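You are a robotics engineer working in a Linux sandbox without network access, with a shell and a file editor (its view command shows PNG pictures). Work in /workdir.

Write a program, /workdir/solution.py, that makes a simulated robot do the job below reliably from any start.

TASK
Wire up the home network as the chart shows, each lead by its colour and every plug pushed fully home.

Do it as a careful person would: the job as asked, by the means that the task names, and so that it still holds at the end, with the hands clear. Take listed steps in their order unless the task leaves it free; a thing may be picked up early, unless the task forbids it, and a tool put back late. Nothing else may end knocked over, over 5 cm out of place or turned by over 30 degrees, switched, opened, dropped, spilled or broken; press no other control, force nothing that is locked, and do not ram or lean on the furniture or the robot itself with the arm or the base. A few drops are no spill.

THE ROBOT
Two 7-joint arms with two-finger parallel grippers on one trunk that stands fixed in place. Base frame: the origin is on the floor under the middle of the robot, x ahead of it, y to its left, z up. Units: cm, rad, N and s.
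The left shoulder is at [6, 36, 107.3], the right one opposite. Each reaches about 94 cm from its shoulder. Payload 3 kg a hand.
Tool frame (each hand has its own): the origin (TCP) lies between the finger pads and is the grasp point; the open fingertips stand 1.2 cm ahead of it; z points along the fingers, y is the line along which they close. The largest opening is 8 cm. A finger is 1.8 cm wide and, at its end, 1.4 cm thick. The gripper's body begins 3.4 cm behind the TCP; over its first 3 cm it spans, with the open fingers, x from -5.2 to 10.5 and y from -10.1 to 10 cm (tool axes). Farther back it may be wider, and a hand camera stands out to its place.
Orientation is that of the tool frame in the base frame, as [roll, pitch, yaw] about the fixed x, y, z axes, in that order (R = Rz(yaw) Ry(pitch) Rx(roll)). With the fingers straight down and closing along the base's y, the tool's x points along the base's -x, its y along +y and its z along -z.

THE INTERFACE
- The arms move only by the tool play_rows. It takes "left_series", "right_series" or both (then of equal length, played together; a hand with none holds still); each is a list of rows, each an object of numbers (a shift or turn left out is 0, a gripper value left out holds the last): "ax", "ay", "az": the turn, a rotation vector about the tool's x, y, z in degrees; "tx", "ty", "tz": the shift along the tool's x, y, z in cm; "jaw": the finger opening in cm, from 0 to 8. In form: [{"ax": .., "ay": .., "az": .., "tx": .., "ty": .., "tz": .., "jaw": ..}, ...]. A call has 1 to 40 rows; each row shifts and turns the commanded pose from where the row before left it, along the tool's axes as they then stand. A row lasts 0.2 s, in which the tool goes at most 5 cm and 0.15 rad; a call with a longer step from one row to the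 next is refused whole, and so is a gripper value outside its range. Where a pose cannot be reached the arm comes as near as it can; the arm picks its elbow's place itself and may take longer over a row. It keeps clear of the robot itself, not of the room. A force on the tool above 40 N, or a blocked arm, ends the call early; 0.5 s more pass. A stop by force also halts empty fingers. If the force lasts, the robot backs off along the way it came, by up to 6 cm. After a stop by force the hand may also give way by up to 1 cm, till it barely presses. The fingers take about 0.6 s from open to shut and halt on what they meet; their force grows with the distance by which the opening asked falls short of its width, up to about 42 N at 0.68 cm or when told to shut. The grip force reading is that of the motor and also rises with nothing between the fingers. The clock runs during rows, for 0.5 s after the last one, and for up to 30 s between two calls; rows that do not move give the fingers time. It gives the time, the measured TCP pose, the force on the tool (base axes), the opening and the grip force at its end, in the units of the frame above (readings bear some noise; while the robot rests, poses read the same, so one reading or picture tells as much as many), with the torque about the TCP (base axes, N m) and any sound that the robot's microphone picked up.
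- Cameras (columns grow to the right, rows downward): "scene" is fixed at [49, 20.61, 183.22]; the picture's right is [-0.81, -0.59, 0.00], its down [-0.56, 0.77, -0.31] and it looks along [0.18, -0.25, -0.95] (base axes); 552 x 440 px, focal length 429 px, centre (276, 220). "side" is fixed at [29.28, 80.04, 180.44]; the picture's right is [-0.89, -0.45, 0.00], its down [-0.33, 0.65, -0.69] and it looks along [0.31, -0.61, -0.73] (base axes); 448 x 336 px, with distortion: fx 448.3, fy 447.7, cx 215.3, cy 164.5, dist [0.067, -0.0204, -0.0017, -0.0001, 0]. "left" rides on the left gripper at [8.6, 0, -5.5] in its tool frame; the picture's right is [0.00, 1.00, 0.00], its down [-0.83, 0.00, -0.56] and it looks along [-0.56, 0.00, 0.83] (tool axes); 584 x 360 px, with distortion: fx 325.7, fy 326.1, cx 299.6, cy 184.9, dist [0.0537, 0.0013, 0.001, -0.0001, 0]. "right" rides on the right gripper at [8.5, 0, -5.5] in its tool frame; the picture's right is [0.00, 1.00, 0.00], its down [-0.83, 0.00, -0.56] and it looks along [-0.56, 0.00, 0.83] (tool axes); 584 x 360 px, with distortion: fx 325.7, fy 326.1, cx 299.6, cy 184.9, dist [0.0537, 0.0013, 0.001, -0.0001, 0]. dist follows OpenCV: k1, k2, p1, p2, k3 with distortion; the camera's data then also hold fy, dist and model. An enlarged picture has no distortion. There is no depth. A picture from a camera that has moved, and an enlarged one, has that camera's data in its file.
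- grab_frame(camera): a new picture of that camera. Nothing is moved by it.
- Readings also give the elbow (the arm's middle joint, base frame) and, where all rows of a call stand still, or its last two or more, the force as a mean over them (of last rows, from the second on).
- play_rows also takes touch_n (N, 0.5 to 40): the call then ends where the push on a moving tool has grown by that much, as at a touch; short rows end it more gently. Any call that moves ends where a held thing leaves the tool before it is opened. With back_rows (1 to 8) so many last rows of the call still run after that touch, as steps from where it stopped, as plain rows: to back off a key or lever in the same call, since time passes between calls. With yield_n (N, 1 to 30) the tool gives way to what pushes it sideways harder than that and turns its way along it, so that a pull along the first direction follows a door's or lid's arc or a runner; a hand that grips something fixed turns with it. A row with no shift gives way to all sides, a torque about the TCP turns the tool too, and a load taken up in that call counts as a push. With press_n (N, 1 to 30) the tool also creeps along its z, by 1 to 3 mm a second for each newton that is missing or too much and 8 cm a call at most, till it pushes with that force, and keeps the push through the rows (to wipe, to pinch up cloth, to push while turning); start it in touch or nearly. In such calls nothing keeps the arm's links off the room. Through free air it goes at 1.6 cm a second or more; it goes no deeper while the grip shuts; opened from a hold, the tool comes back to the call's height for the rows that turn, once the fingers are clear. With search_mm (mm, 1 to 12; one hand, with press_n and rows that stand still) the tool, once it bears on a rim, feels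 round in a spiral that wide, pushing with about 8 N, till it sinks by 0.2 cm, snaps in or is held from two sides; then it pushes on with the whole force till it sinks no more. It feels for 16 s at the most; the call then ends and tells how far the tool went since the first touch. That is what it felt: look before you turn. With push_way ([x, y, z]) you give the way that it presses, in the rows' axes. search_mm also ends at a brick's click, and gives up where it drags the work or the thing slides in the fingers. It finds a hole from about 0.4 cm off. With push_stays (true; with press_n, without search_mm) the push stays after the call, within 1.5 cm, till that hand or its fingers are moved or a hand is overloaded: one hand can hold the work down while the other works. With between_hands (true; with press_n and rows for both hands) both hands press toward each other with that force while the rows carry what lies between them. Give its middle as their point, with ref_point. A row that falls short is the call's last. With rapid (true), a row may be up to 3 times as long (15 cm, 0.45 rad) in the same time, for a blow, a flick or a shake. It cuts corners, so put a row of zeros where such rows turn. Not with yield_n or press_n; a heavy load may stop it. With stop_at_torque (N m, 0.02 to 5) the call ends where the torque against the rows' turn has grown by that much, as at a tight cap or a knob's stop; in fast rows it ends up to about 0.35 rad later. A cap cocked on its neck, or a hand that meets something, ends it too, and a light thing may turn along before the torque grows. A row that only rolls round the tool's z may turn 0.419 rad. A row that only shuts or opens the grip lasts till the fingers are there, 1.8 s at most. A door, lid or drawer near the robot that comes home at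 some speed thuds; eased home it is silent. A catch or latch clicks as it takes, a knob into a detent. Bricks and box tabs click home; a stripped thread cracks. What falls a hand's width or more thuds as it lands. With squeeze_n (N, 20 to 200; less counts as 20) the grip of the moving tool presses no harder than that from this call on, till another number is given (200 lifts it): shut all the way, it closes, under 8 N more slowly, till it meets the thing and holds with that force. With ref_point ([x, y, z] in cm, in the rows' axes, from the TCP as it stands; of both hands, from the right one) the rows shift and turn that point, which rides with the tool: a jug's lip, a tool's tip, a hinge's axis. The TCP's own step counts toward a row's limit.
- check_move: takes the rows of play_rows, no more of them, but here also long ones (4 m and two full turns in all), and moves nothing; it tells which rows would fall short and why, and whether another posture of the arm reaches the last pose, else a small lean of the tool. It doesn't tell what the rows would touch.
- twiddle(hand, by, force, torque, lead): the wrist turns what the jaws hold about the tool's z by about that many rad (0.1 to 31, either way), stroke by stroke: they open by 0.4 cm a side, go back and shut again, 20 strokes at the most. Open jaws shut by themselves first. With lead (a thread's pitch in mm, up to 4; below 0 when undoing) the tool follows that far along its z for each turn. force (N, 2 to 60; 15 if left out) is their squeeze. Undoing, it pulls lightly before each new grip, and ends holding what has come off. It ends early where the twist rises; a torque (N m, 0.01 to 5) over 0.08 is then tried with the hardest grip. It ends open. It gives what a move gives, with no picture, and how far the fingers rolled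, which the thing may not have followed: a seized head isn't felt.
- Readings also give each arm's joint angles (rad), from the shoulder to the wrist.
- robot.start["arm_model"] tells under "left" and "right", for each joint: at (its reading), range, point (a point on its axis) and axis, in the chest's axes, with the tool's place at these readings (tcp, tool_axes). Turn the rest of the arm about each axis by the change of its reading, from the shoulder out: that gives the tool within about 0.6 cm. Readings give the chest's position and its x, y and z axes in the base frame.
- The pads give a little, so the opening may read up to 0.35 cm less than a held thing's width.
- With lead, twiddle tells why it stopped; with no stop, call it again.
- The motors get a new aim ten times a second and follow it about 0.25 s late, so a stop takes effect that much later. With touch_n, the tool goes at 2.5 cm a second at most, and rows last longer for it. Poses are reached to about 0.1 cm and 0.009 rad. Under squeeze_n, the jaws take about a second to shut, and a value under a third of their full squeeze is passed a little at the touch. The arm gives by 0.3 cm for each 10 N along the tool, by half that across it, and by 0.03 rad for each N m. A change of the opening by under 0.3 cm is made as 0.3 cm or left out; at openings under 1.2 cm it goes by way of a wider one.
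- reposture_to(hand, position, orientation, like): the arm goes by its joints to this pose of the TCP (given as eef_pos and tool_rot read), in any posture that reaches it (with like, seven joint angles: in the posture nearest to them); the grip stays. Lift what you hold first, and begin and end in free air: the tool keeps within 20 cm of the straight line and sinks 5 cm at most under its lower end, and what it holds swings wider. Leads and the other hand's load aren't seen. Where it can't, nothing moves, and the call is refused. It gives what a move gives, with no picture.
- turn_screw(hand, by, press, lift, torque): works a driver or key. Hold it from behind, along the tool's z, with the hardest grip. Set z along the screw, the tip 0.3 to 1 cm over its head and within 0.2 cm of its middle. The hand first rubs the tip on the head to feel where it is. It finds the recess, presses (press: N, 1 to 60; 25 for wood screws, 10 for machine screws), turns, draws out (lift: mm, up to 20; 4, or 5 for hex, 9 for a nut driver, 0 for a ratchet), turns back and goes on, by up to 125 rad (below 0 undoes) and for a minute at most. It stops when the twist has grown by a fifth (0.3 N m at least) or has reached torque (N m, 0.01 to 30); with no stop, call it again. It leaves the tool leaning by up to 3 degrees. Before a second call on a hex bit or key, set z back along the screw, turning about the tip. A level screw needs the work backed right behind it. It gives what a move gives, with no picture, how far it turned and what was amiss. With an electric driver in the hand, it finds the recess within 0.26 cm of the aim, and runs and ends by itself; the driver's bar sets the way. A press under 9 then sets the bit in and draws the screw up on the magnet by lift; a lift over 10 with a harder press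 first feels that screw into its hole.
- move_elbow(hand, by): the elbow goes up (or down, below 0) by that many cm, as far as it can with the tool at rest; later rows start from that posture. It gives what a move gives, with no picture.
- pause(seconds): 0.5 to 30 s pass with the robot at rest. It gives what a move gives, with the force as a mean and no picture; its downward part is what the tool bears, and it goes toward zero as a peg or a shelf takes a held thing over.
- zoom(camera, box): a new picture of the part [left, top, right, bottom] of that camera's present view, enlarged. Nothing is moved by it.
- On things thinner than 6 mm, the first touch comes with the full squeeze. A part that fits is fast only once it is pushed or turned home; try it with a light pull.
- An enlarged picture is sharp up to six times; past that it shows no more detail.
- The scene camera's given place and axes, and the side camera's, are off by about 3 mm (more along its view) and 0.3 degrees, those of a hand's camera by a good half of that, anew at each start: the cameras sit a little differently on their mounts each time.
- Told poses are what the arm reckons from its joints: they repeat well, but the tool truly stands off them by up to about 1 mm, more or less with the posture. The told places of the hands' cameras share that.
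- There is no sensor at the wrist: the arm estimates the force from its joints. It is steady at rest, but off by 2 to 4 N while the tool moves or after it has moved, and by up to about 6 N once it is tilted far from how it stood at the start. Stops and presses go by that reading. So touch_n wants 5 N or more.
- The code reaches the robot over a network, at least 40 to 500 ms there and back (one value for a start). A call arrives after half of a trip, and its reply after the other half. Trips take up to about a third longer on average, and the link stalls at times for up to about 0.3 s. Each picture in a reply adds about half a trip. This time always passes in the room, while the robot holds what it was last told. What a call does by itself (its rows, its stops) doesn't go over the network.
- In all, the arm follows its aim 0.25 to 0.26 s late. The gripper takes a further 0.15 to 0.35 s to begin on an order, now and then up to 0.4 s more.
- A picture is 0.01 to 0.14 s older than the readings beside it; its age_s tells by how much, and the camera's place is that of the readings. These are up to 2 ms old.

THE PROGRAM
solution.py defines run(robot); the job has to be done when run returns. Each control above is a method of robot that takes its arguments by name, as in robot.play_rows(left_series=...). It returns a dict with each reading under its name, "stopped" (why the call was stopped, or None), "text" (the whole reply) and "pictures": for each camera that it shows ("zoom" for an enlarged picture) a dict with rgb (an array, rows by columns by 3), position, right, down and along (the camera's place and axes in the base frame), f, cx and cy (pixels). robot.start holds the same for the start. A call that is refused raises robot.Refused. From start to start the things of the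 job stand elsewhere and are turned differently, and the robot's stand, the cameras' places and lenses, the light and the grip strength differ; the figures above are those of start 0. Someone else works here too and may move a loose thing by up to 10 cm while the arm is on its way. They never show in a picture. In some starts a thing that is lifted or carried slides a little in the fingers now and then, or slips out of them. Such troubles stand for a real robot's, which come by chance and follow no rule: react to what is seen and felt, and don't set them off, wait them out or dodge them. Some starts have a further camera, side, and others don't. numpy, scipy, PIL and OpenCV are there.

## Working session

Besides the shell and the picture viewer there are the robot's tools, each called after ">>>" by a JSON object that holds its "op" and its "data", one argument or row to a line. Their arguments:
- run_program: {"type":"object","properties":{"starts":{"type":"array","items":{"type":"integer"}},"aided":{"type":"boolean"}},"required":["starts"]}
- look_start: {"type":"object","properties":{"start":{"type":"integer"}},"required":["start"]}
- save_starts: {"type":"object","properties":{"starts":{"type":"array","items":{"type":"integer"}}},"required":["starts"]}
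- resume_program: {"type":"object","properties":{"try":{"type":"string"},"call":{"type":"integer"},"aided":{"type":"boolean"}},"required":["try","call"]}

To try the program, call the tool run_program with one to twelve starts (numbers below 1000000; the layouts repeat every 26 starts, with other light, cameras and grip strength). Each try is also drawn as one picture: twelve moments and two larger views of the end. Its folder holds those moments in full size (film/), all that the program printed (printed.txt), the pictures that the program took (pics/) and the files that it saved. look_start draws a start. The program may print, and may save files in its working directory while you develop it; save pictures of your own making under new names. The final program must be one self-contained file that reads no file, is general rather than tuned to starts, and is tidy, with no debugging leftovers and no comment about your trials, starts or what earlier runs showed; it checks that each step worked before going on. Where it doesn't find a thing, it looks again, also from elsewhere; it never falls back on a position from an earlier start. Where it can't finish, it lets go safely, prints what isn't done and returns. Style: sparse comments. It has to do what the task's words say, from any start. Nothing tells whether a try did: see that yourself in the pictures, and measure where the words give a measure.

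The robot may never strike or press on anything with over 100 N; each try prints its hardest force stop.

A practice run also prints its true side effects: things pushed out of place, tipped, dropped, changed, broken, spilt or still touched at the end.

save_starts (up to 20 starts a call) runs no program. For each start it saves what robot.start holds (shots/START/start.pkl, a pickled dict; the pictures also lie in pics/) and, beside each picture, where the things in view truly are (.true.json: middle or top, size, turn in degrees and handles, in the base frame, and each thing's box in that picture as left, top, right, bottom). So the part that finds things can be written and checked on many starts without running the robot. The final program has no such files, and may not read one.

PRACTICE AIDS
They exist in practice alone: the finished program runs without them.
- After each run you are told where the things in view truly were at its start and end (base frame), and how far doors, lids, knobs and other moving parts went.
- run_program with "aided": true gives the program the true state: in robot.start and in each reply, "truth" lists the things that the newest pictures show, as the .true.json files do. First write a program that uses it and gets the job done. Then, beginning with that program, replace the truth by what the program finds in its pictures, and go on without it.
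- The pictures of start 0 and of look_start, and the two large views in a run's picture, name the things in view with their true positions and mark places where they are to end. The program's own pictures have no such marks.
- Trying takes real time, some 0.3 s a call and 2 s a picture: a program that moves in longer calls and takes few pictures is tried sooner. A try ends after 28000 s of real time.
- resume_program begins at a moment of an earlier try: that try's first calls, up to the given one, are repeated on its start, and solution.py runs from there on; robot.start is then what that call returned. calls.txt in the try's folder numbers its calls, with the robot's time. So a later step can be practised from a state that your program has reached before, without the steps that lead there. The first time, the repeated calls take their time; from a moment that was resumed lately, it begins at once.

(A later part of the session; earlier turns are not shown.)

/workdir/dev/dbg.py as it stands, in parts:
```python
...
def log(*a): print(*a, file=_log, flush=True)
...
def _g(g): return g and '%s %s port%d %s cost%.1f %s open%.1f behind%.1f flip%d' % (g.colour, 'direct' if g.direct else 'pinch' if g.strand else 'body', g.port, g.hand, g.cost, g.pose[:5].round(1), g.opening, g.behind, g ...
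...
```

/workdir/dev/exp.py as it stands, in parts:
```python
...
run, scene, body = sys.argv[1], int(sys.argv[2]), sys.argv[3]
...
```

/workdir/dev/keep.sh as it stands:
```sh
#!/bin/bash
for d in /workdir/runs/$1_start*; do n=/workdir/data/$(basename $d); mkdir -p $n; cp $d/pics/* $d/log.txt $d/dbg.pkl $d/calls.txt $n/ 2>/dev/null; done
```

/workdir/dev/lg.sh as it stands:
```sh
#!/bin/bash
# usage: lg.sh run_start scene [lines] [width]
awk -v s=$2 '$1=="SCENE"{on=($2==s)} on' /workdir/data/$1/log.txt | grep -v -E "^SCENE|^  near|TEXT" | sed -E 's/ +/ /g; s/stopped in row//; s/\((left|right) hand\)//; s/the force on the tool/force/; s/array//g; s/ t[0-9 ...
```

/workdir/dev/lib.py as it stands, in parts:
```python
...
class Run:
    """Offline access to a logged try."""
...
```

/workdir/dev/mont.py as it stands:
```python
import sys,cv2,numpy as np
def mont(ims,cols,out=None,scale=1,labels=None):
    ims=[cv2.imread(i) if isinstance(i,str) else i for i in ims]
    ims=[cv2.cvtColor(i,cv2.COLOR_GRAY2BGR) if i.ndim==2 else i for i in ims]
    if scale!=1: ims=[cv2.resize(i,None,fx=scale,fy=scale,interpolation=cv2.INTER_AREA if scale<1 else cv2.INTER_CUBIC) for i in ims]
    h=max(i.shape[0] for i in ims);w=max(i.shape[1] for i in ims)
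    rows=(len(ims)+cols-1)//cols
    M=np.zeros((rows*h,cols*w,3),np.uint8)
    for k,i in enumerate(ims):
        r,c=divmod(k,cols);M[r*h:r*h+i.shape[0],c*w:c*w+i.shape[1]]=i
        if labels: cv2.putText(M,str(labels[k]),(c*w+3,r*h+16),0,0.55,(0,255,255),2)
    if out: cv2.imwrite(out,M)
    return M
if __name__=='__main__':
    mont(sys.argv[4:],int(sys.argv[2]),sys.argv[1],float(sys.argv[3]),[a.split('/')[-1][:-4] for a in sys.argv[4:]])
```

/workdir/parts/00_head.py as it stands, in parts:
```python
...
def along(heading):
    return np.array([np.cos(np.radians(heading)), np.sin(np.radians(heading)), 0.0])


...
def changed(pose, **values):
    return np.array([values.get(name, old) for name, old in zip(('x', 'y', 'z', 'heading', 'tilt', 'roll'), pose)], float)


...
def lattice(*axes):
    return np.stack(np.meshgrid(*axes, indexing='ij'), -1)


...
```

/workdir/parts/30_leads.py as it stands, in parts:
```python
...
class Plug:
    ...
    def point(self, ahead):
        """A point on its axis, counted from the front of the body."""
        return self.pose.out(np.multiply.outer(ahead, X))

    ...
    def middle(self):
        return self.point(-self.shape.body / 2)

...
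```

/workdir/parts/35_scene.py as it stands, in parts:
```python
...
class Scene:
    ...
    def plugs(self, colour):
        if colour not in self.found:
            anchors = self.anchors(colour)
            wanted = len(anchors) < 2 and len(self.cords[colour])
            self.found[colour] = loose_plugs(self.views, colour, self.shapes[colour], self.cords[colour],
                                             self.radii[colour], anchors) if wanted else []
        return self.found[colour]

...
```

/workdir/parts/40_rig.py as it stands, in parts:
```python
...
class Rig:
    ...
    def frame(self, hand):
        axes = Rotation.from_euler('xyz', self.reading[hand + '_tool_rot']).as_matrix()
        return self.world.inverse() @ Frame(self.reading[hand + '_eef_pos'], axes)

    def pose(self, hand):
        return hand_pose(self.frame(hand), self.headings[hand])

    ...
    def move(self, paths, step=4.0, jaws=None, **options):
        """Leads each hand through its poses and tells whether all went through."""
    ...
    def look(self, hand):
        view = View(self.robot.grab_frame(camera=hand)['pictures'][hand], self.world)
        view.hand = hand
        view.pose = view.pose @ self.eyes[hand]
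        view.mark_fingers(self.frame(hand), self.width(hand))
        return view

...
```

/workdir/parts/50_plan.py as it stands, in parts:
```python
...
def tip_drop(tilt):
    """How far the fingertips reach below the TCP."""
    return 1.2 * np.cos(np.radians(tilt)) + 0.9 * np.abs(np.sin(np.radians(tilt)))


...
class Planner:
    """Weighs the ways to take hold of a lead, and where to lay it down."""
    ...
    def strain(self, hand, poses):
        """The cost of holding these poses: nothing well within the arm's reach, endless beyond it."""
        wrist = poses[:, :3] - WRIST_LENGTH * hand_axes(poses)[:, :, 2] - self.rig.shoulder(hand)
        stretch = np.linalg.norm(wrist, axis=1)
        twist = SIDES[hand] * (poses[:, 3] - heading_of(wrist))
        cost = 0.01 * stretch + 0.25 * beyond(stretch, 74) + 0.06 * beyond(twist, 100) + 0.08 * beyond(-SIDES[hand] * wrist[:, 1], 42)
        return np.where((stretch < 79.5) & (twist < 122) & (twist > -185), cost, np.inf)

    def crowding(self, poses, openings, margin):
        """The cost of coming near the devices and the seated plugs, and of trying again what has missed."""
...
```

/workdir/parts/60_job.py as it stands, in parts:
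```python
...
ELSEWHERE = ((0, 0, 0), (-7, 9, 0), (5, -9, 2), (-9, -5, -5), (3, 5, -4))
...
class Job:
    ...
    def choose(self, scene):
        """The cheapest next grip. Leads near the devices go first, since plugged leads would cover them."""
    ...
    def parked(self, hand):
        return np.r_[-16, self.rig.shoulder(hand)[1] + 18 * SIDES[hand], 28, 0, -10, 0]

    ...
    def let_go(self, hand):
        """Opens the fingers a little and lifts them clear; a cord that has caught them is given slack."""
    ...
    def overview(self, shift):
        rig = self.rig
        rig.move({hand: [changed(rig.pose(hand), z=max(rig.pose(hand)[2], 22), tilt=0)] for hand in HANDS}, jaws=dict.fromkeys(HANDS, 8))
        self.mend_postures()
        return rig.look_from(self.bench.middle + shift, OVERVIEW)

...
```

View /workdir/v/a.png

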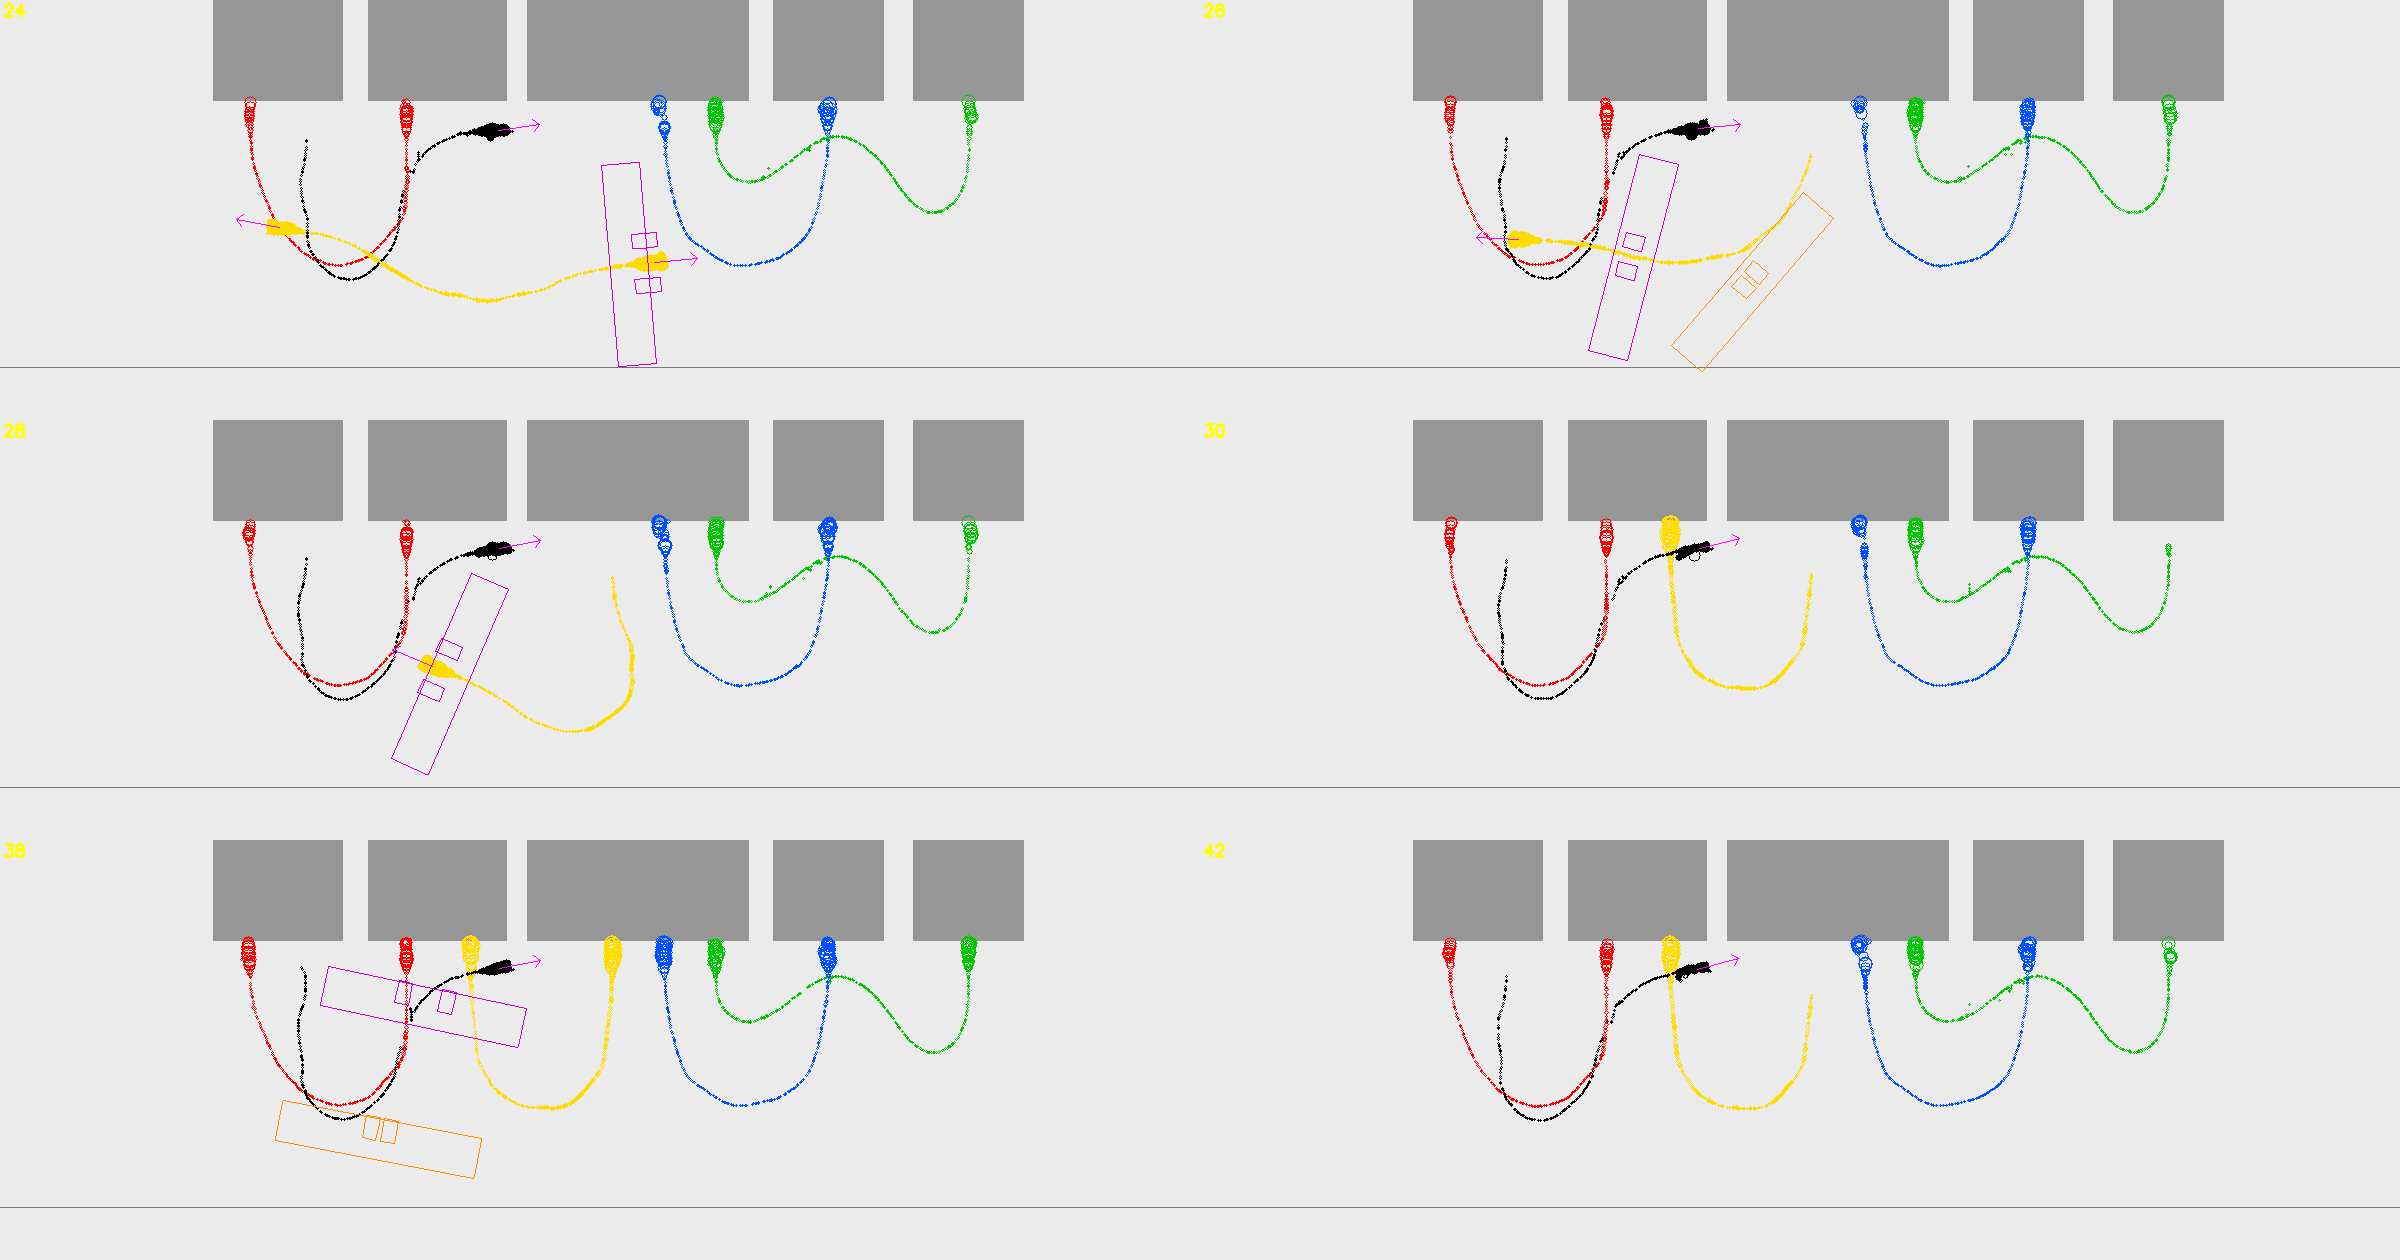

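```bash
cd /workdir; cat dev/maps2.py dev/pp.py | head -40; for s in 16 18 22 29; do echo "-- $s"; dev/lg.sh 014_start22 $s 9 170; done; grep -A1 -E "^SCENE (16|18|22|29) " data/014_start22/log.txt | grep SCENE | cut -c1-330; grep -E "^  near (17|19|23|30) " data/014_start22/log.txt | cut -c1-300
```

```text
"""Maps of logged scenes with the logged grip and rest. usage: cols run:scene,scene ..."""
import sys,re; sys.path.insert(0,'/workdir/dev')
from lib import *
ims=[];lab=[]
for a in sys.argv[2:]:
    d,ns=a.split(':'); R=Run('data/'+d); txt=open(R.d+'/log.txt').read()
    for i in map(int,ns.split(',')):
        part=txt[txt.index('SCENE %d '%i):]; m=re.search(r'CONFIRM (\w+) (\w+) .*?\[(.*?)\] open([\d.]+)',part[:part.find('TAKE')+1]); gr=[];rest=[]
        if m:
            gr=[Grip(0,'',np.r_[np.fromstring(m[3],sep=' '),0],float(m[4]),'',0)]
            if m[2]!='direct': rest=[np.fromstring(re.search(r'REST \[(.*?)\]',part)[1],sep=' ')]
        im=scene_map(R.scene(i),gr,rest,8); ims.append(im[:, 60:860]); lab.append(f'{d[9:]}:{i}')
mont(ims,int(sys.argv[1]),'/workdir/v/a.png',1,lab)
import sys; sys.path.insert(0,'/workdir/dev')
from lib import *
ims=[];lab=[]
for a in sys.argv[3:]:
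    d,ns=a.split(':'); R=Run('data/'+d)
    for n in map(int,ns.split(',')):
        n=min(k for k in R.looks if k>=n); ims.append(R.file(n)); lab.append(f'{d[9:]}#{n}')
mont(ims,int(sys.argv[1]),'/workdir/v/a.png',float(sys.argv[2]),lab)
-- 16
 CHOOSE red direct port2 left cost1.7 [-18.2 -24.1 1.6 -82.8 21.8] open2.3 behind0.0 flip0
 #248 l 7 [-18.14 -24.08 8.63 -82.96 21.49 0.32] w 7.99 F [ 2. -1. 1.] q-0.1,0.6,0.5
 CONFIRM red direct port2 left cost1.5 [-18.2 -24.2 1.5 -81.5 13.4] open2.3 behind0.0 flip0
 #251 l 6 [-18.2 -24.09 3.68 -81.47 13.64 -0.15] w 2.27 F [ 2. 1. -0.] q0.1,0.7,0.3
 #252 l 5 [-18.17 -24.25 1.85 -81.47 13.64 -0.15] w 2.27 F [ 2. 0. -1.] {'touch_n': 8} q0.2,0.7,0.3
 #253 l 11 [-18.13 -24.22 1.39 -81.41 13.12 -0.02] w 2.27 F [ 2. 1. -1.] {'touch_n': 6}  9 : force changed q0.2,0.7,0.3
 #254 l 2 [-18.11 -24.21 1.49 -81.52 13.12 0.03] w 2.27 F [ 2. 1. -1.] q0.2,0.7,0.3
 #255 l 1 [-18.11 -24.17 1.53 -81.41 13.58 -0.09] w 1.51 F [ 2. 0. -1.] q0.2,0.7,0.3
 TAKE False
-- 18
 CHOOSE red direct port2 left cost3.7 [-18.2 -24.1 1.6 -82.4 27.3] open2.3 behind0.0 flip0
 #273 l 8 [-18.16 -24.06 8.64 -82.44 27.22 0.38] w 7.99 F [ 0. -0. 1.] q-0.2,0.6,0.6
 CONFIRM red direct port2 left cost3.6 [-18.2 -24.1 1.6 -81. 28.3] open2.3 behind0.0 flip0
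 #276 l 5 [-18.25 -24.12 3.78 -80.95 28.48 -0.09] w 2.27 F [ 2. 1. -1.] q-0.2,0.7,0.6
 #277 l 5 [-18.15 -24.12 1.98 -80.95 28.48 -0.09] w 2.27 F [ 1. -0. -0.] {'touch_n': 8} q-0.2,0.8,0.6
 #278 l 11 [-18.08 -24.12 1.5 -80.95 27.96 -0.03] w 2.27 F [ 1. -2. -0.] {'touch_n': 6}  8 : force changed q-0.1,0.8,0.6
 #279 l 2 [-18.18 -24.12 1.6 -80.95 28.48 -0.09] w 2.27 F [ 1. -2. -0.] q-0.2,0.8,0.6
 #280 l 1 [-18.18 -24.13 1.6 -80.95 28.48 -0.09] w 1.49 F [ 1. -2. -0.] q-0.2,0.8,0.6
 TAKE False
-- 22
 CHOOSE red direct port2 left cost7.5 [-18.3 -23.5 1.6 -83.1 26.6] open2.3 behind0.0 flip0
 #325 l 8 [-18.31 -23.41 8.61 -82.55 26.41 -0.21] w 7.97 F [2. 1. 1.] q-0.2,0.6,0.6
 CONFIRM red direct port2 left cost7.6 [-18.3 -23.6 1.6 -81.6 27.9] open2.3 behind0.0 flip0
 #328 l 5 [-18.3 -23.67 3.78 -81.92 28.19 0.09] w 2.24 F [ 2. -1. -2.] q-0.2,0.7,0.6
 #329 l 5 [-18.39 -23.66 2.01 -81.52 27.67 0.21] w 2.24 F [2. 1. 1.] {'touch_n': 8} q-0.2,0.8,0.6
 #330 l 11 [-18.3 -23.64 1.5 -81.41 27.73 0.21] w 2.24 F [2. 1. 1.] {'touch_n': 6}  8 : force changed q-0.2,0.8,0.6
 #331 l 2 [-18.32 -23.59 1.63 -81.64 28.07 -0.49] w 2.24 F [2. 1. 0.] q-0.2,0.8,0.6
 #332 l 1 [-18.32 -23.58 1.62 -81.64 28.07 -0.49] w 1.46 F [2. 1. 0.] q-0.2,0.8,0.6
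 TAKE False
-- 29
 CHOOSE red direct port2 left cost9.6 [-18.3 -23.5 1.5 -83. 12. ] open2.3 behind0.0 flip0
 #412 l 6 [-18.28 -23.5 8.58 -83.24 12.32 0.21] w 7.99 F [ 2. -2. -0.] q0.0,0.6,0.4
 CONFIRM red direct port2 left cost8.9 [-18.4 -23.6 1.6 -81.7 7.4] open2.3 behind0.0 flip0
 #415 l 5 [-18.41 -23.53 3.76 -81.75 7.39 -0.09] w 2.27 F [ 0. -2. -1.] q0.1,0.6,0.3
 #416 l 5 [-18.4 -23.54 1.96 -81.75 7.39 -0.09] w 2.27 F [ 2. -1. -0.] {'touch_n': 8} q0.2,0.7,0.3
 #417 l 12 [-18.3 -23.56 1.33 -81.75 7.39 -0.09] w 2.27 F [ 2. -0. -0.] {'touch_n': 6}  10 : force changed q0.2,0.7,0.3
 #418 l 2 [-18.37 -23.63 1.4 -81.41 7.39 0.21] w 2.27 F [ 2. -0. -0.] q0.2,0.7,0.3
 #419 l 1 [-18.38 -23.58 1.41 -81.41 7.39 0.21] w 1.49 F [ 2. -0. -0.] q0.2,0.7,0.3
 TAKE False
SCENE 16 #237 r732 [0, 4, 7, 9] red(-18,-25,0.8 h-83 p2 m0.05) yel(-21,-1,0.6 h89 p2 m0.04) blu(-13,-69,0.7 h-75 p-4 m0.03) blu(-20,-32,0.6 h103 p2 m0.03) ('MISSING', [('black', array([-19.,  -6.,   1.])), ('yellow', array([-19., -39.,   1.]))])
SCENE 18 #261 r771 [0, 4, 7, 9] red(-18,-25,0.8 h-82 p2 m0.05) yel(-21,-1,0.6 h89 p0 m0.03) yel(-19,-39,0.8 h-74 p-26 m0.09 ERR 0.0,-0.1,0.2,13,26) blu(-20,-32,0.7 h103 p2 m0.02) blu(-13,-69,0.7 h-78 p4 m0.03) ('MISSING', [('black', array([-19.,  -6.,   1.]))])
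SCENE 22 #311 r856 [0, 4, 7, 9] red(-18,-25,0.8 h-83 p2 m0.05) yel(-21,-1,0.5 h90 p1 m0.03) yel(-19,-40,1.2 h-96 p34 m0.11 ERR 0.4,-0.2,0.6,-9,34) blu(-13,-69,0.7 h-76 p-3 m0.03) blu(-20,-32,0.6 h104 p5 m0.03) ('MISSING', [('black', array([-19.,  -6.,   1.]))])
SCENE 29 #398 r1051 [0, 4, 7, 9] red(-18,-25,0.8 h-83 p2 m0.05) yel(-21,-1,0.5 h90 p-0 m0.03) yel(-19,-39,0.8 h-93 p14 m0.04 ERR -0.3,-0.0,0.2,-5,14) blu(-12,-71,0.6 h-71 p-0 m0.03) blu(-12,-39,0.6 h49 p1 m0.03) ('MISSING', [('black', array([-19.,  -6.,   1.]))])
  near 17 #247 r740 [0, 4, 7, 9] red(-18,-25,0.6 h-81 p-2 m0.04) yel(-19,-39,0.4 h-87 p2 m0.04) blu(-20,-32,0.6 h103 p2 m0.01 ERR -0.6,0.0,0.0,-0,2) 
  near 19 #272 r781 [0, 4, 7, 9] red(-18,-25,0.7 h-81 p-2 m0.04) yel(-19,-39,0.6 h-89 p-0 m0.04 ERR -0.5,-0.0,0.0,-2,0) blu(-20,-32,0.7 h102 p2 m0.01 ERR -0.4,0.0,0.1,-1,2) 
  near 23 #324 r867 [0, 4, 7, 9] red(-18,-25,0.7 h-82 p-2 m0.04) yel(-18,-39,0.4 h-88 p0 m0.06) blu(-20,-32,0.6 h101 p1 m0.03 ERR -0.4,0.0,0.0,-2,1) 
  near 30 #411 r1060 [0, 4, 7, 9] red(-18,-25,0.7 h-82 p-3 m0.04) yel(-19,-39,0.6 h-89 p0 m0.02) blu(-12,-39,0.7 h56 p5 m0.02 ERR -0.1,0.2,0.1,8,5) 
```

```bash
cd /workdir; python3 dev/pp.py 2 1.5 014_start22:247,249,411,413; python3 - <<'E'
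import sys; sys.path.insert(0,'/workdir/dev')
from lib import *
R=Run('data/014_start22')
for n in (249,274,413):
    n=min(k for k in R.looks if k>=n)
    print(n,[(t['name'],t['centre'],t['size'],t.get('yaw'),t.get('tilt'),t.get('foot_top_z')) for t in R.looks[n]['raw'] if 'red' in t['name'] and 'plug' in t['name']])
E
```

```text
249 [('red plug', [76.6, 32.3, 78.2], [1.2, 1.2, 4.6], -32.0, 91, [77.5, 78.8]), ('red plug', [59.9, 7.3, 74.8], [1.2, 1.2, 4.6], -173.0, 90, [74.0, 75.7])]
274 [('red plug', [76.6, 32.3, 78.2], [1.2, 1.2, 4.6], -32.0, 91, [77.5, 78.8]), ('red plug', [59.9, 7.3, 74.8], [1.2, 1.2, 4.6], -173.0, 90, [74.0, 75.6])]
413 [('red plug', [76.6, 32.3, 78.2], [1.2, 1.2, 4.6], -32.0, 91, [77.5, 78.8]), ('red plug', [59.8, 7.3, 74.8], [1.2, 1.2, 4.6], -174.0, 90, [74.0, 75.7])]
```

View /workdir/v/a.png

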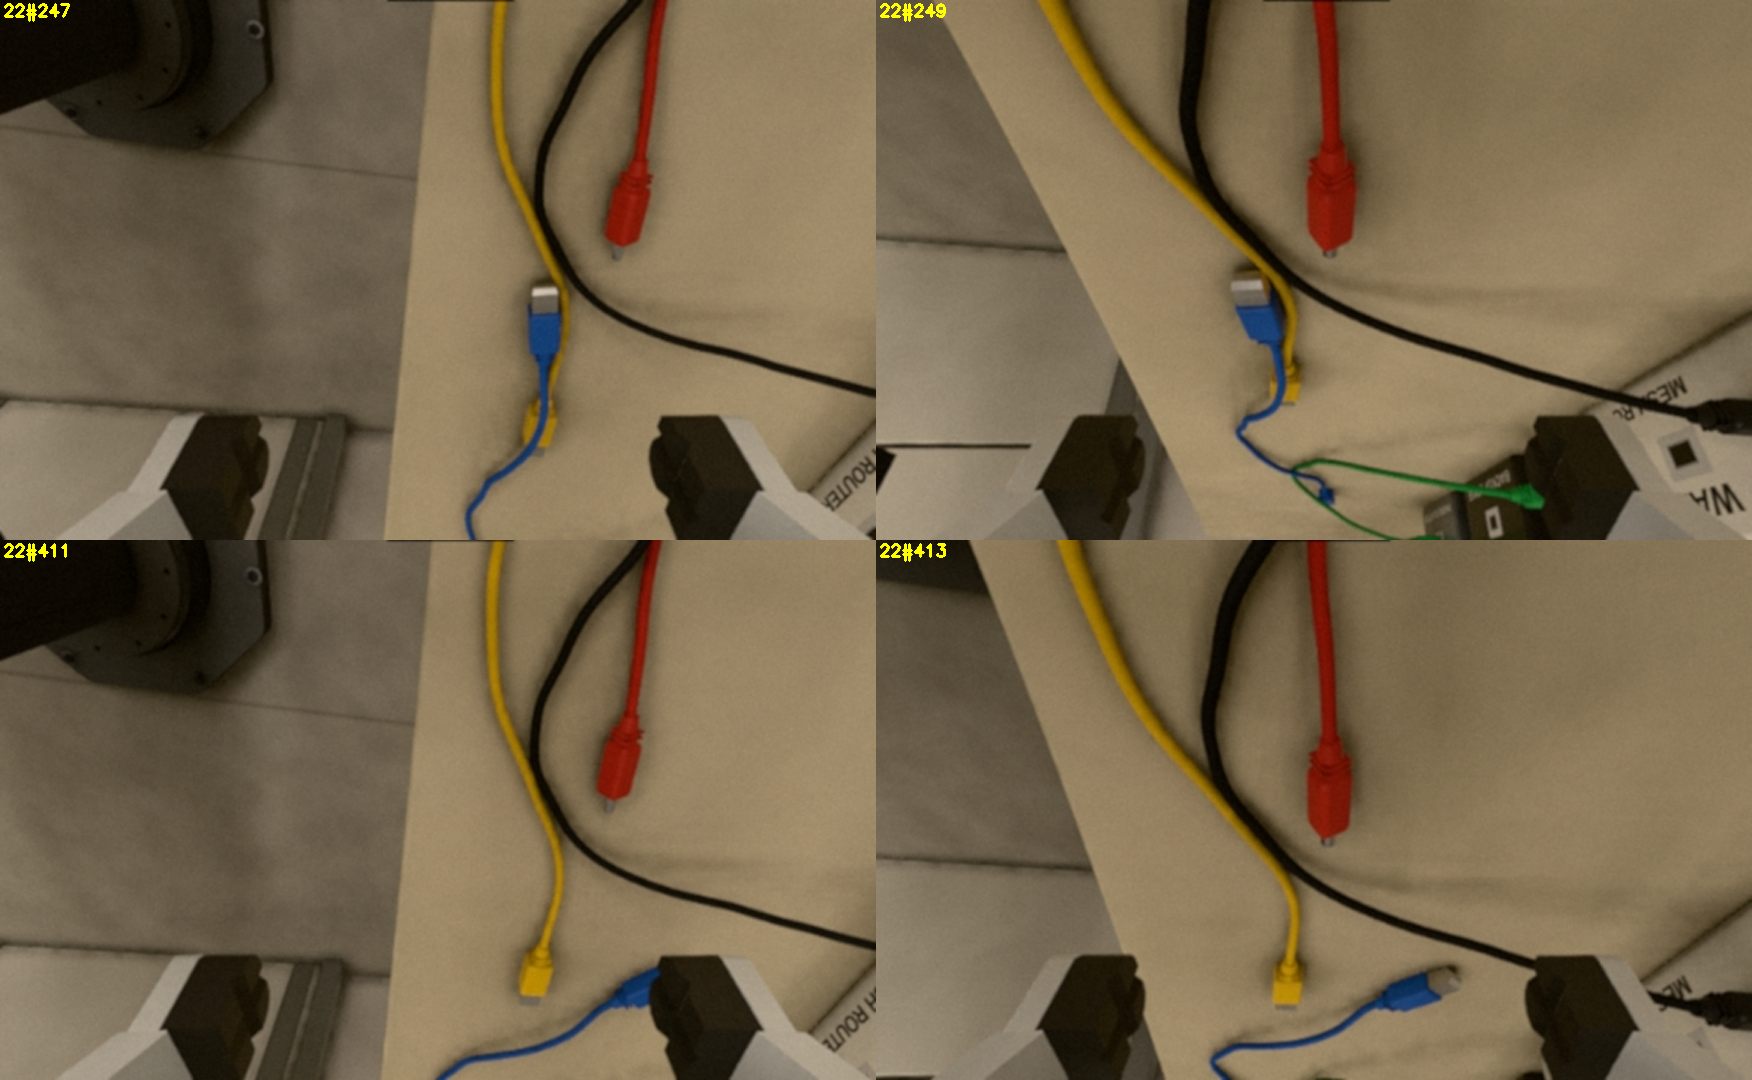

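```bash
cd /workdir; cat dev/exp.py; cat dev/lib.py | sed -n 1,200p | grep -n "^def \|^class \|    def " ; cat dev/edit.py; ls dev
```

```text
"""Builds an experiment for resume_program: parts + a Job restored from a logged try + the given file (defines experiment(job))."""
import glob, sys, pickle, json
import numpy as np
run, scene, body = sys.argv[1], int(sys.argv[2]), sys.argv[3]
D = pickle.load(open(f'/workdir/data/{run}/dbg.pkl', 'rb')); c = D['cal']; S = D['scenes'][scene]
L = lambda a: np.asarray(a).tolist()
src = ''.join(open(f).read() for f in sorted(glob.glob('/workdir/parts/*.py')))
src += f'''
def run(robot):
    job = Job.__new__(Job); rig = job.rig = Rig.__new__(Rig)
    rig.robot, rig.reading, rig.clicks, rig.popped_at = robot, robot.start, {len(S['seated'])}, np.zeros(3)
    rig.world = Frame(*{[L(x) for x in c['row']]})
    rig.eyes = {{h: Frame(*e) for h, e in { {h: [L(x) for x in e] for h, e in c['eyes'].items()} }.items()}}
    rig.shoulders = {{h: np.array(s) for h, s in { {h: L(s) for h, s in c['shoulders'].items()} }.items()}}
    rig.headings = dict.fromkeys(HANDS, 0.0)
    rig.postures = {{'left': [0.562, -0.297, 0.14, 2.313, 0.045, 1.122, 0.675], 'right': [-0.005, -0.403, 0.07, 2.442, 0.03, 1.103, 0.045]}}
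    b = job.bench = Bench.__new__(Bench); b.ports = np.array({L(c['places'])}); b.middle = (b.ports[0] + b.ports[-1]) / 2 * Y; b.table = {L(c['table'])}
    b.devices, first = [], 0
    for _, kinds, overhang, height in DEVICES:
        left, right = b.ports[first, 1], b.ports[first + len(kinds) - 1, 1]
        b.devices.append(((0, right - overhang, 0), (DEVICE_DEPTH, left + overhang, height))); first += len(kinds)
    job.chart = {c['chart']}; job.seated = set({sorted(S['seated'])}); job.setbacks = dict.fromkeys(COLOURS, 0); job.misses = []; job.redone = set()
    experiment(job)
'''
src += open(body).read() + '\n' + open('/workdir/dev/dbg.py').read()
open('/workdir/solution.py', 'w').write(src); compile(src, 's', 'exec')
6:def pic(f):
9:def maskim(v):
14:def truth_of(s):
20:def mapim(leads, plugs, devices, edge, k=10):
32:def load_view(f, W, eyes, opening=8):
36:def load_cal(d):
38:class Run:
40:    def __init__(s, d):
49:    def file(s, n):
53:    def view(s, n):
56:    def scene(s, i):
58:def draw_plug(im, v, p, col=(255, 0, 255), k=1):
63:def true_plug(t):
66:class FakeRig:
67:    def __init__(s, R): s.R = R
68:    def shoulder(s, h): return s.R.W.into(s.R.cal['shoulders'][h])
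69:    def passable(s, *a): return True
70:def job_of(R, i):
73:def scene_map(sc, grips=(), rests=(), k=10):
80:def gs(g): return g and '%s %s port%d %s cost%.1f %s open%.1f behind%.1f flip%d' % (g.colour, 'direct' if g.direct else 'pinch' if g.strand else 'body', g.port, g.hand, g.cost, g.pose[:5].round(1), g.opening, g.behind, g.flip)
def sub(f,*pairs):
    p=f if f.startswith('/') else '/workdir/parts/'+f
    s=open(p).read()
    for a,b in zip(pairs[::2],pairs[1::2]):
        assert s.count(a)==1,(f,a,s.count(a)); s=s.replace(a,b)
    open(p,'w').write(s)
def between(f,a,b,new):
    p=f if f.startswith('/') else '/workdir/parts/'+f
    s=open(p).read(); i=s.index(a); j=s.index(b,i) if b else len(s)
    open(p,'w').write(s[:i]+new+s[j:])
base.py
build.py
camu.py
dbg.py
edit.py
exp.py
keep.sh
kin.py
lg.sh
lib.py
maps.py
maps2.py
mont.py
near.py
pp.py
smoke.py
solution_011.py
summ.py
t1.py
t10.py
t11.py
t2.py
t3.py
t4.py
t5.py
t6.py
t7.py
t8.py
t9.py
x1.py
x2.py
x3.py
```

```bash
cd /workdir; grep -E "^SCENE 30 " data/014_start13/log.txt | cut -c1-80; sed -n 425,431p data/014_start13/calls.txt | cut -c1-100; cat > dev/x4.py <<'E'
def experiment(job):
    rig = job.rig
    views = job.overview(ELSEWHERE[0]); scene = job.scene(views)
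    for attempt in range(2):
        plug = scene.plugs('black')[0]
        planner = Planner(rig, scene, [])
        headings, tilts, backs = lattice((-40, -20, 0, 20, 40), (10, 20, 30), (0.6, 1.3, 2.0)).reshape(-1, 3).T
        places = plug.point(-backs)
        ways = np.array([along(h) for h in headings]); t = np.radians(tilts)
        at = places + ways * (0.9 * np.cos(t) - 1.2 * np.sin(t) + 0.2)[:, None]
        poses = np.c_[at[:, :2], places[:, 2] + 0.6 + tip_drop(tilts), headings, tilts, np.zeros(len(t))]
        cost = planner.crowding(poses, np.zeros(len(t)), 0.3) + planner.strain('left', poses) + 0.01 * np.abs(headings) + 0.02 * tilts + 0.3 * np.abs(backs - 1.3)
        log(cost.reshape(5, 9)); pose = poses[np.argmin(cost)]; log(pose)
        hand = 'left'
        rig.move({'right': [job.parked('right')], hand: [changed(pose, z=14)]}, jaws={hand: 0})
        rig.move({hand: [changed(pose, z=pose[2] + 1.0)]}, 2.0, touch_n=8)
        rig.move({hand: [changed(pose, z=pose[2] - 1.0)]}, 0.12, touch_n=6)
        rig.look(hand)
        for k in range(2):
            rig.move({hand: [changed(rig.pose(hand), x=rig.pose(hand)[0] - 4)]}, 0.4, press_n=6, push_way=(-rig.frame(hand).axes[2]).tolist())
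            rig.look(hand)
        job.let_go(hand)
        views = job.overview(ELSEWHERE[0]); scene = job.scene(views)
        log(_g(job.choose(scene)))
        if plug.middle[0] < -8: break
E
python3 dev/exp.py 014_start13 30 dev/x4.py
```

```text
SCENE 30 #430 r1373 [0, 1, 2, 3, 5, 6, 7, 8, 9] bla(-3,-25,0.6 h-75 p-5 m0.04) 
425 707.5 s play_rows
426 711.1 s play_rows
427 712.4 s play_rows
428 713.7 s play_rows
429 716.5 s play_rows
430 716.7 s grab_frame
431 717.0 s grab_frame
```

>>> {"op": "resume_program", "data": {
  "try": "014_start13",
  "call": 428,
  "aided": true
}}

```text
start 13: the program ran to its end; ended at 788 s after 52 calls; force stops 0; side effects: none; picture: runs/015_start13/film.png
truly, at the start (base frame, cm): red lead middle [62.9, 12.1, 74.3]; red plug middle [64.9, 31.0, 74.6], turned 0.0 degrees; red plug middle [63.7, -6.9, 74.6], turned 179.0 degrees; black lead middle [67.4, 16.3, 74.3]; black plug middle [69.9, 35.6, 74.6], turned 9.0 degrees; black plug middle [71.2, -2.7, 74.6], turned -179.0 degrees; yellow lead middle [73.1, 10.0, 74.3]; yellow plug middle [74.3, 29.4, 74.6], turned 2.0 degrees; yellow plug middle [75.5, -9.2, 74.6], turned -178.0 degrees; blue lead middle [59.5, -21.3, 74.3]; blue plug middle [55.7, -2.2, 74.6], turned 17.0 degrees; blue plug middle [67.2, -39.1, 74.6], turned -163.0 degrees; green lead middle [72.4, -28.0, 74.3]; green plug middle [67.5, -8.9, 74.6], turned 1.0 degrees; green plug middle [68.4, -47.5, 74.6], turned -179.0 degrees
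truly, at the end (base frame, cm): red lead middle [66.9, 23.9, 76.0]; red plug middle [76.6, 32.3, 78.2], turned -89.0 degrees; red plug middle [76.6, 16.7, 78.1], turned -90.0 degrees; black lead middle [67.1, 21.0, 75.7]; black plug middle [76.6, 26.7, 78.2], turned -90.0 degrees; black plug middle [75.0, 7.6, 74.7], turned -169.0 degrees; yellow lead middle [66.6, 3.2, 76.2]; yellow plug middle [76.7, 10.3, 78.3], turned -89.0 degrees; yellow plug middle [76.8, -3.9, 78.2], turned -90.0 degrees; blue lead middle [66.7, -17.3, 76.1]; blue plug middle [76.8, -9.1, 78.2], turned -89.0 degrees; blue plug middle [76.8, -25.5, 78.2], turned -90.0 degrees; green lead middle [71.0, -27.9, 76.0]; green plug middle [76.8, -14.2, 78.2], turned -91.0 degrees; green plug middle [76.8, -39.5, 78.2], turned -90.0 degrees
 real 1328
```

```bash
cd /workdir; dev/keep.sh 015; cat data/015_start13/log.txt | sed -E 's/ +/ /g; s/array//g' | cut -c1-230 | grep -v -E "^ #[0-9]+ t[0-9]+ r" | head -50; python3 dev/pp.py 3 1 015_start13:1,17,19,21,42,44
```

```text
SCENE 0 #3 r1258 [0, 1, 2, 3, 5, 6, 7, 8, 9] bla(-3,-25,0.6 h-77 p-4 m0.04) 
[[inf inf inf inf inf inf inf inf inf]
 [inf inf inf inf inf inf inf inf inf]
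 [inf inf inf inf inf inf inf inf inf]
 [inf inf inf inf inf inf inf inf inf]
 [inf inf inf inf inf inf inf inf inf]]
[ -2.15 -26.07 2.51 -40. 10. 0. ]
 #12 t730 l 7 [ -2.11 -26.06 6.66 -40. 10.2 0.44] w 0.0 F [ 0. 2. -1.] {'touch_n': 8} stopped in row 5 (left hand): the force on the tool changed q0.4,0.9,0.0
 #13 t732 l 15 [ -2.1 -26.05 6.67 -40. 10.2 0.44] w 0.0 F [-1. 2. -0.] {'touch_n': 6} stopped in row 5 (left hand): the force on the tool changed q0.4,0.9,0.0
 #14 inhand [('yellow', ([ -1.43, -22.18, 4.16]), ([ 0.67, 3.87, -2.51]), 1.0, 88)]
 #15 t735 l 11 [ -6.17 -26.11 6.2 -40.23 10.31 0.61] w 0.0 F [1. 0. 3.] {'press_n': 6} q0.4,0.8,0.0
 #16 inhand []
 #17 t738 l 11 [-10.23 -26.13 3.96 -40. 10.2 0.21] w 0.0 F [0. 1. 1.] {'press_n': 6} q0.4,0.8,0.0
 #18 inhand []
 LETGO
 #19 t740 l 1 [-10.23 -26.12 3.95 -40. 10.2 0.21] w 2.2 F [0. 1. 0.] q0.4,0.8,0.0
 #20 t744 l 6 [-10.99 -25.48 10.97 -40. 10.2 0.09] w 2.2 F [-2. 0. 1.] {'touch_n': 9} q0.4,0.6,0.0
 #21 t746 l 3 [-10.99 -25.47 15.07 -40. -0. -0.09] w 2.2 F [-2. -2. -0.] q0.4,0.6,0.0
SCENE 1 #24 r1294 [0, 1, 2, 3, 5, 6, 7, 8, 9] bla(-3,-25,0.5 h-79 p1 m0.04) 
 CHOOSE None
None
[[inf inf inf inf inf inf inf inf inf]
 [inf inf inf inf inf inf inf inf inf]
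 [inf inf inf inf inf inf inf inf inf]
 [inf inf inf inf inf inf inf inf inf]
 [inf inf inf inf inf inf inf inf inf]]
[ -1.99 -26.14 2.4 -40. 10. 0. ]
 #33 t763 l 7 [ -1.98 -26.14 7.94 -40.12 9.91 0.15] w 0.0 F [-1. 0. -1.] {'touch_n': 8} stopped in row 4 (left hand): the force on the tool changed q0.4,0.9,0.0
 #34 t764 l 19 [ -1.97 -26.14 7.95 -40.12 9.91 0.15] w 0.0 F [-1. 0. -2.] {'touch_n': 6} stopped in row 2 (left hand): the force on the tool changed q0.4,0.9,0.0
 #35 inhand []
 #36 t768 l 11 [ -5.83 -26.13 6.25 -40.41 9.91 0.78] w 0.0 F [2. 1. 5.] {'press_n': 6} q0.4,0.8,0.0
 #37 inhand []
 #38 t771 l 11 [ -9.98 -26.27 3.88 -40.06 9.91 -0.02] w 0.0 F [ 0. -0. -1.] {'press_n': 6} q0.4,0.8,0.0
 #39 inhand []
 LETGO
 #40 t772 l 1 [ -9.96 -26.25 3.9 -40.06 9.91 -0.02] w 2.2 F [ 0. -0. -1.] q0.4,0.8,0.0
 #41 t776 l 6 [-10.75 -25.57 10.9 -40.06 9.91 -0.02] w 2.2 F [ 0. 0. -0.] {'touch_n': 9} q0.4,0.6,0.0
 #42 t778 l 3 [-10.76 -25.54 15.02 -40.06 0.4 -0.09] w 2.2 F [ 1. 0. -2.] q0.4,0.6,-0.0
SCENE 2 #45 r1328 [0, 1, 2, 3, 5, 6, 7, 8, 9] bla(-4,-25,1.2 h143 p42 m0.09 ERR -0.1,-0.3,0.5,-138,39) 
 CHOOSE None
None
```

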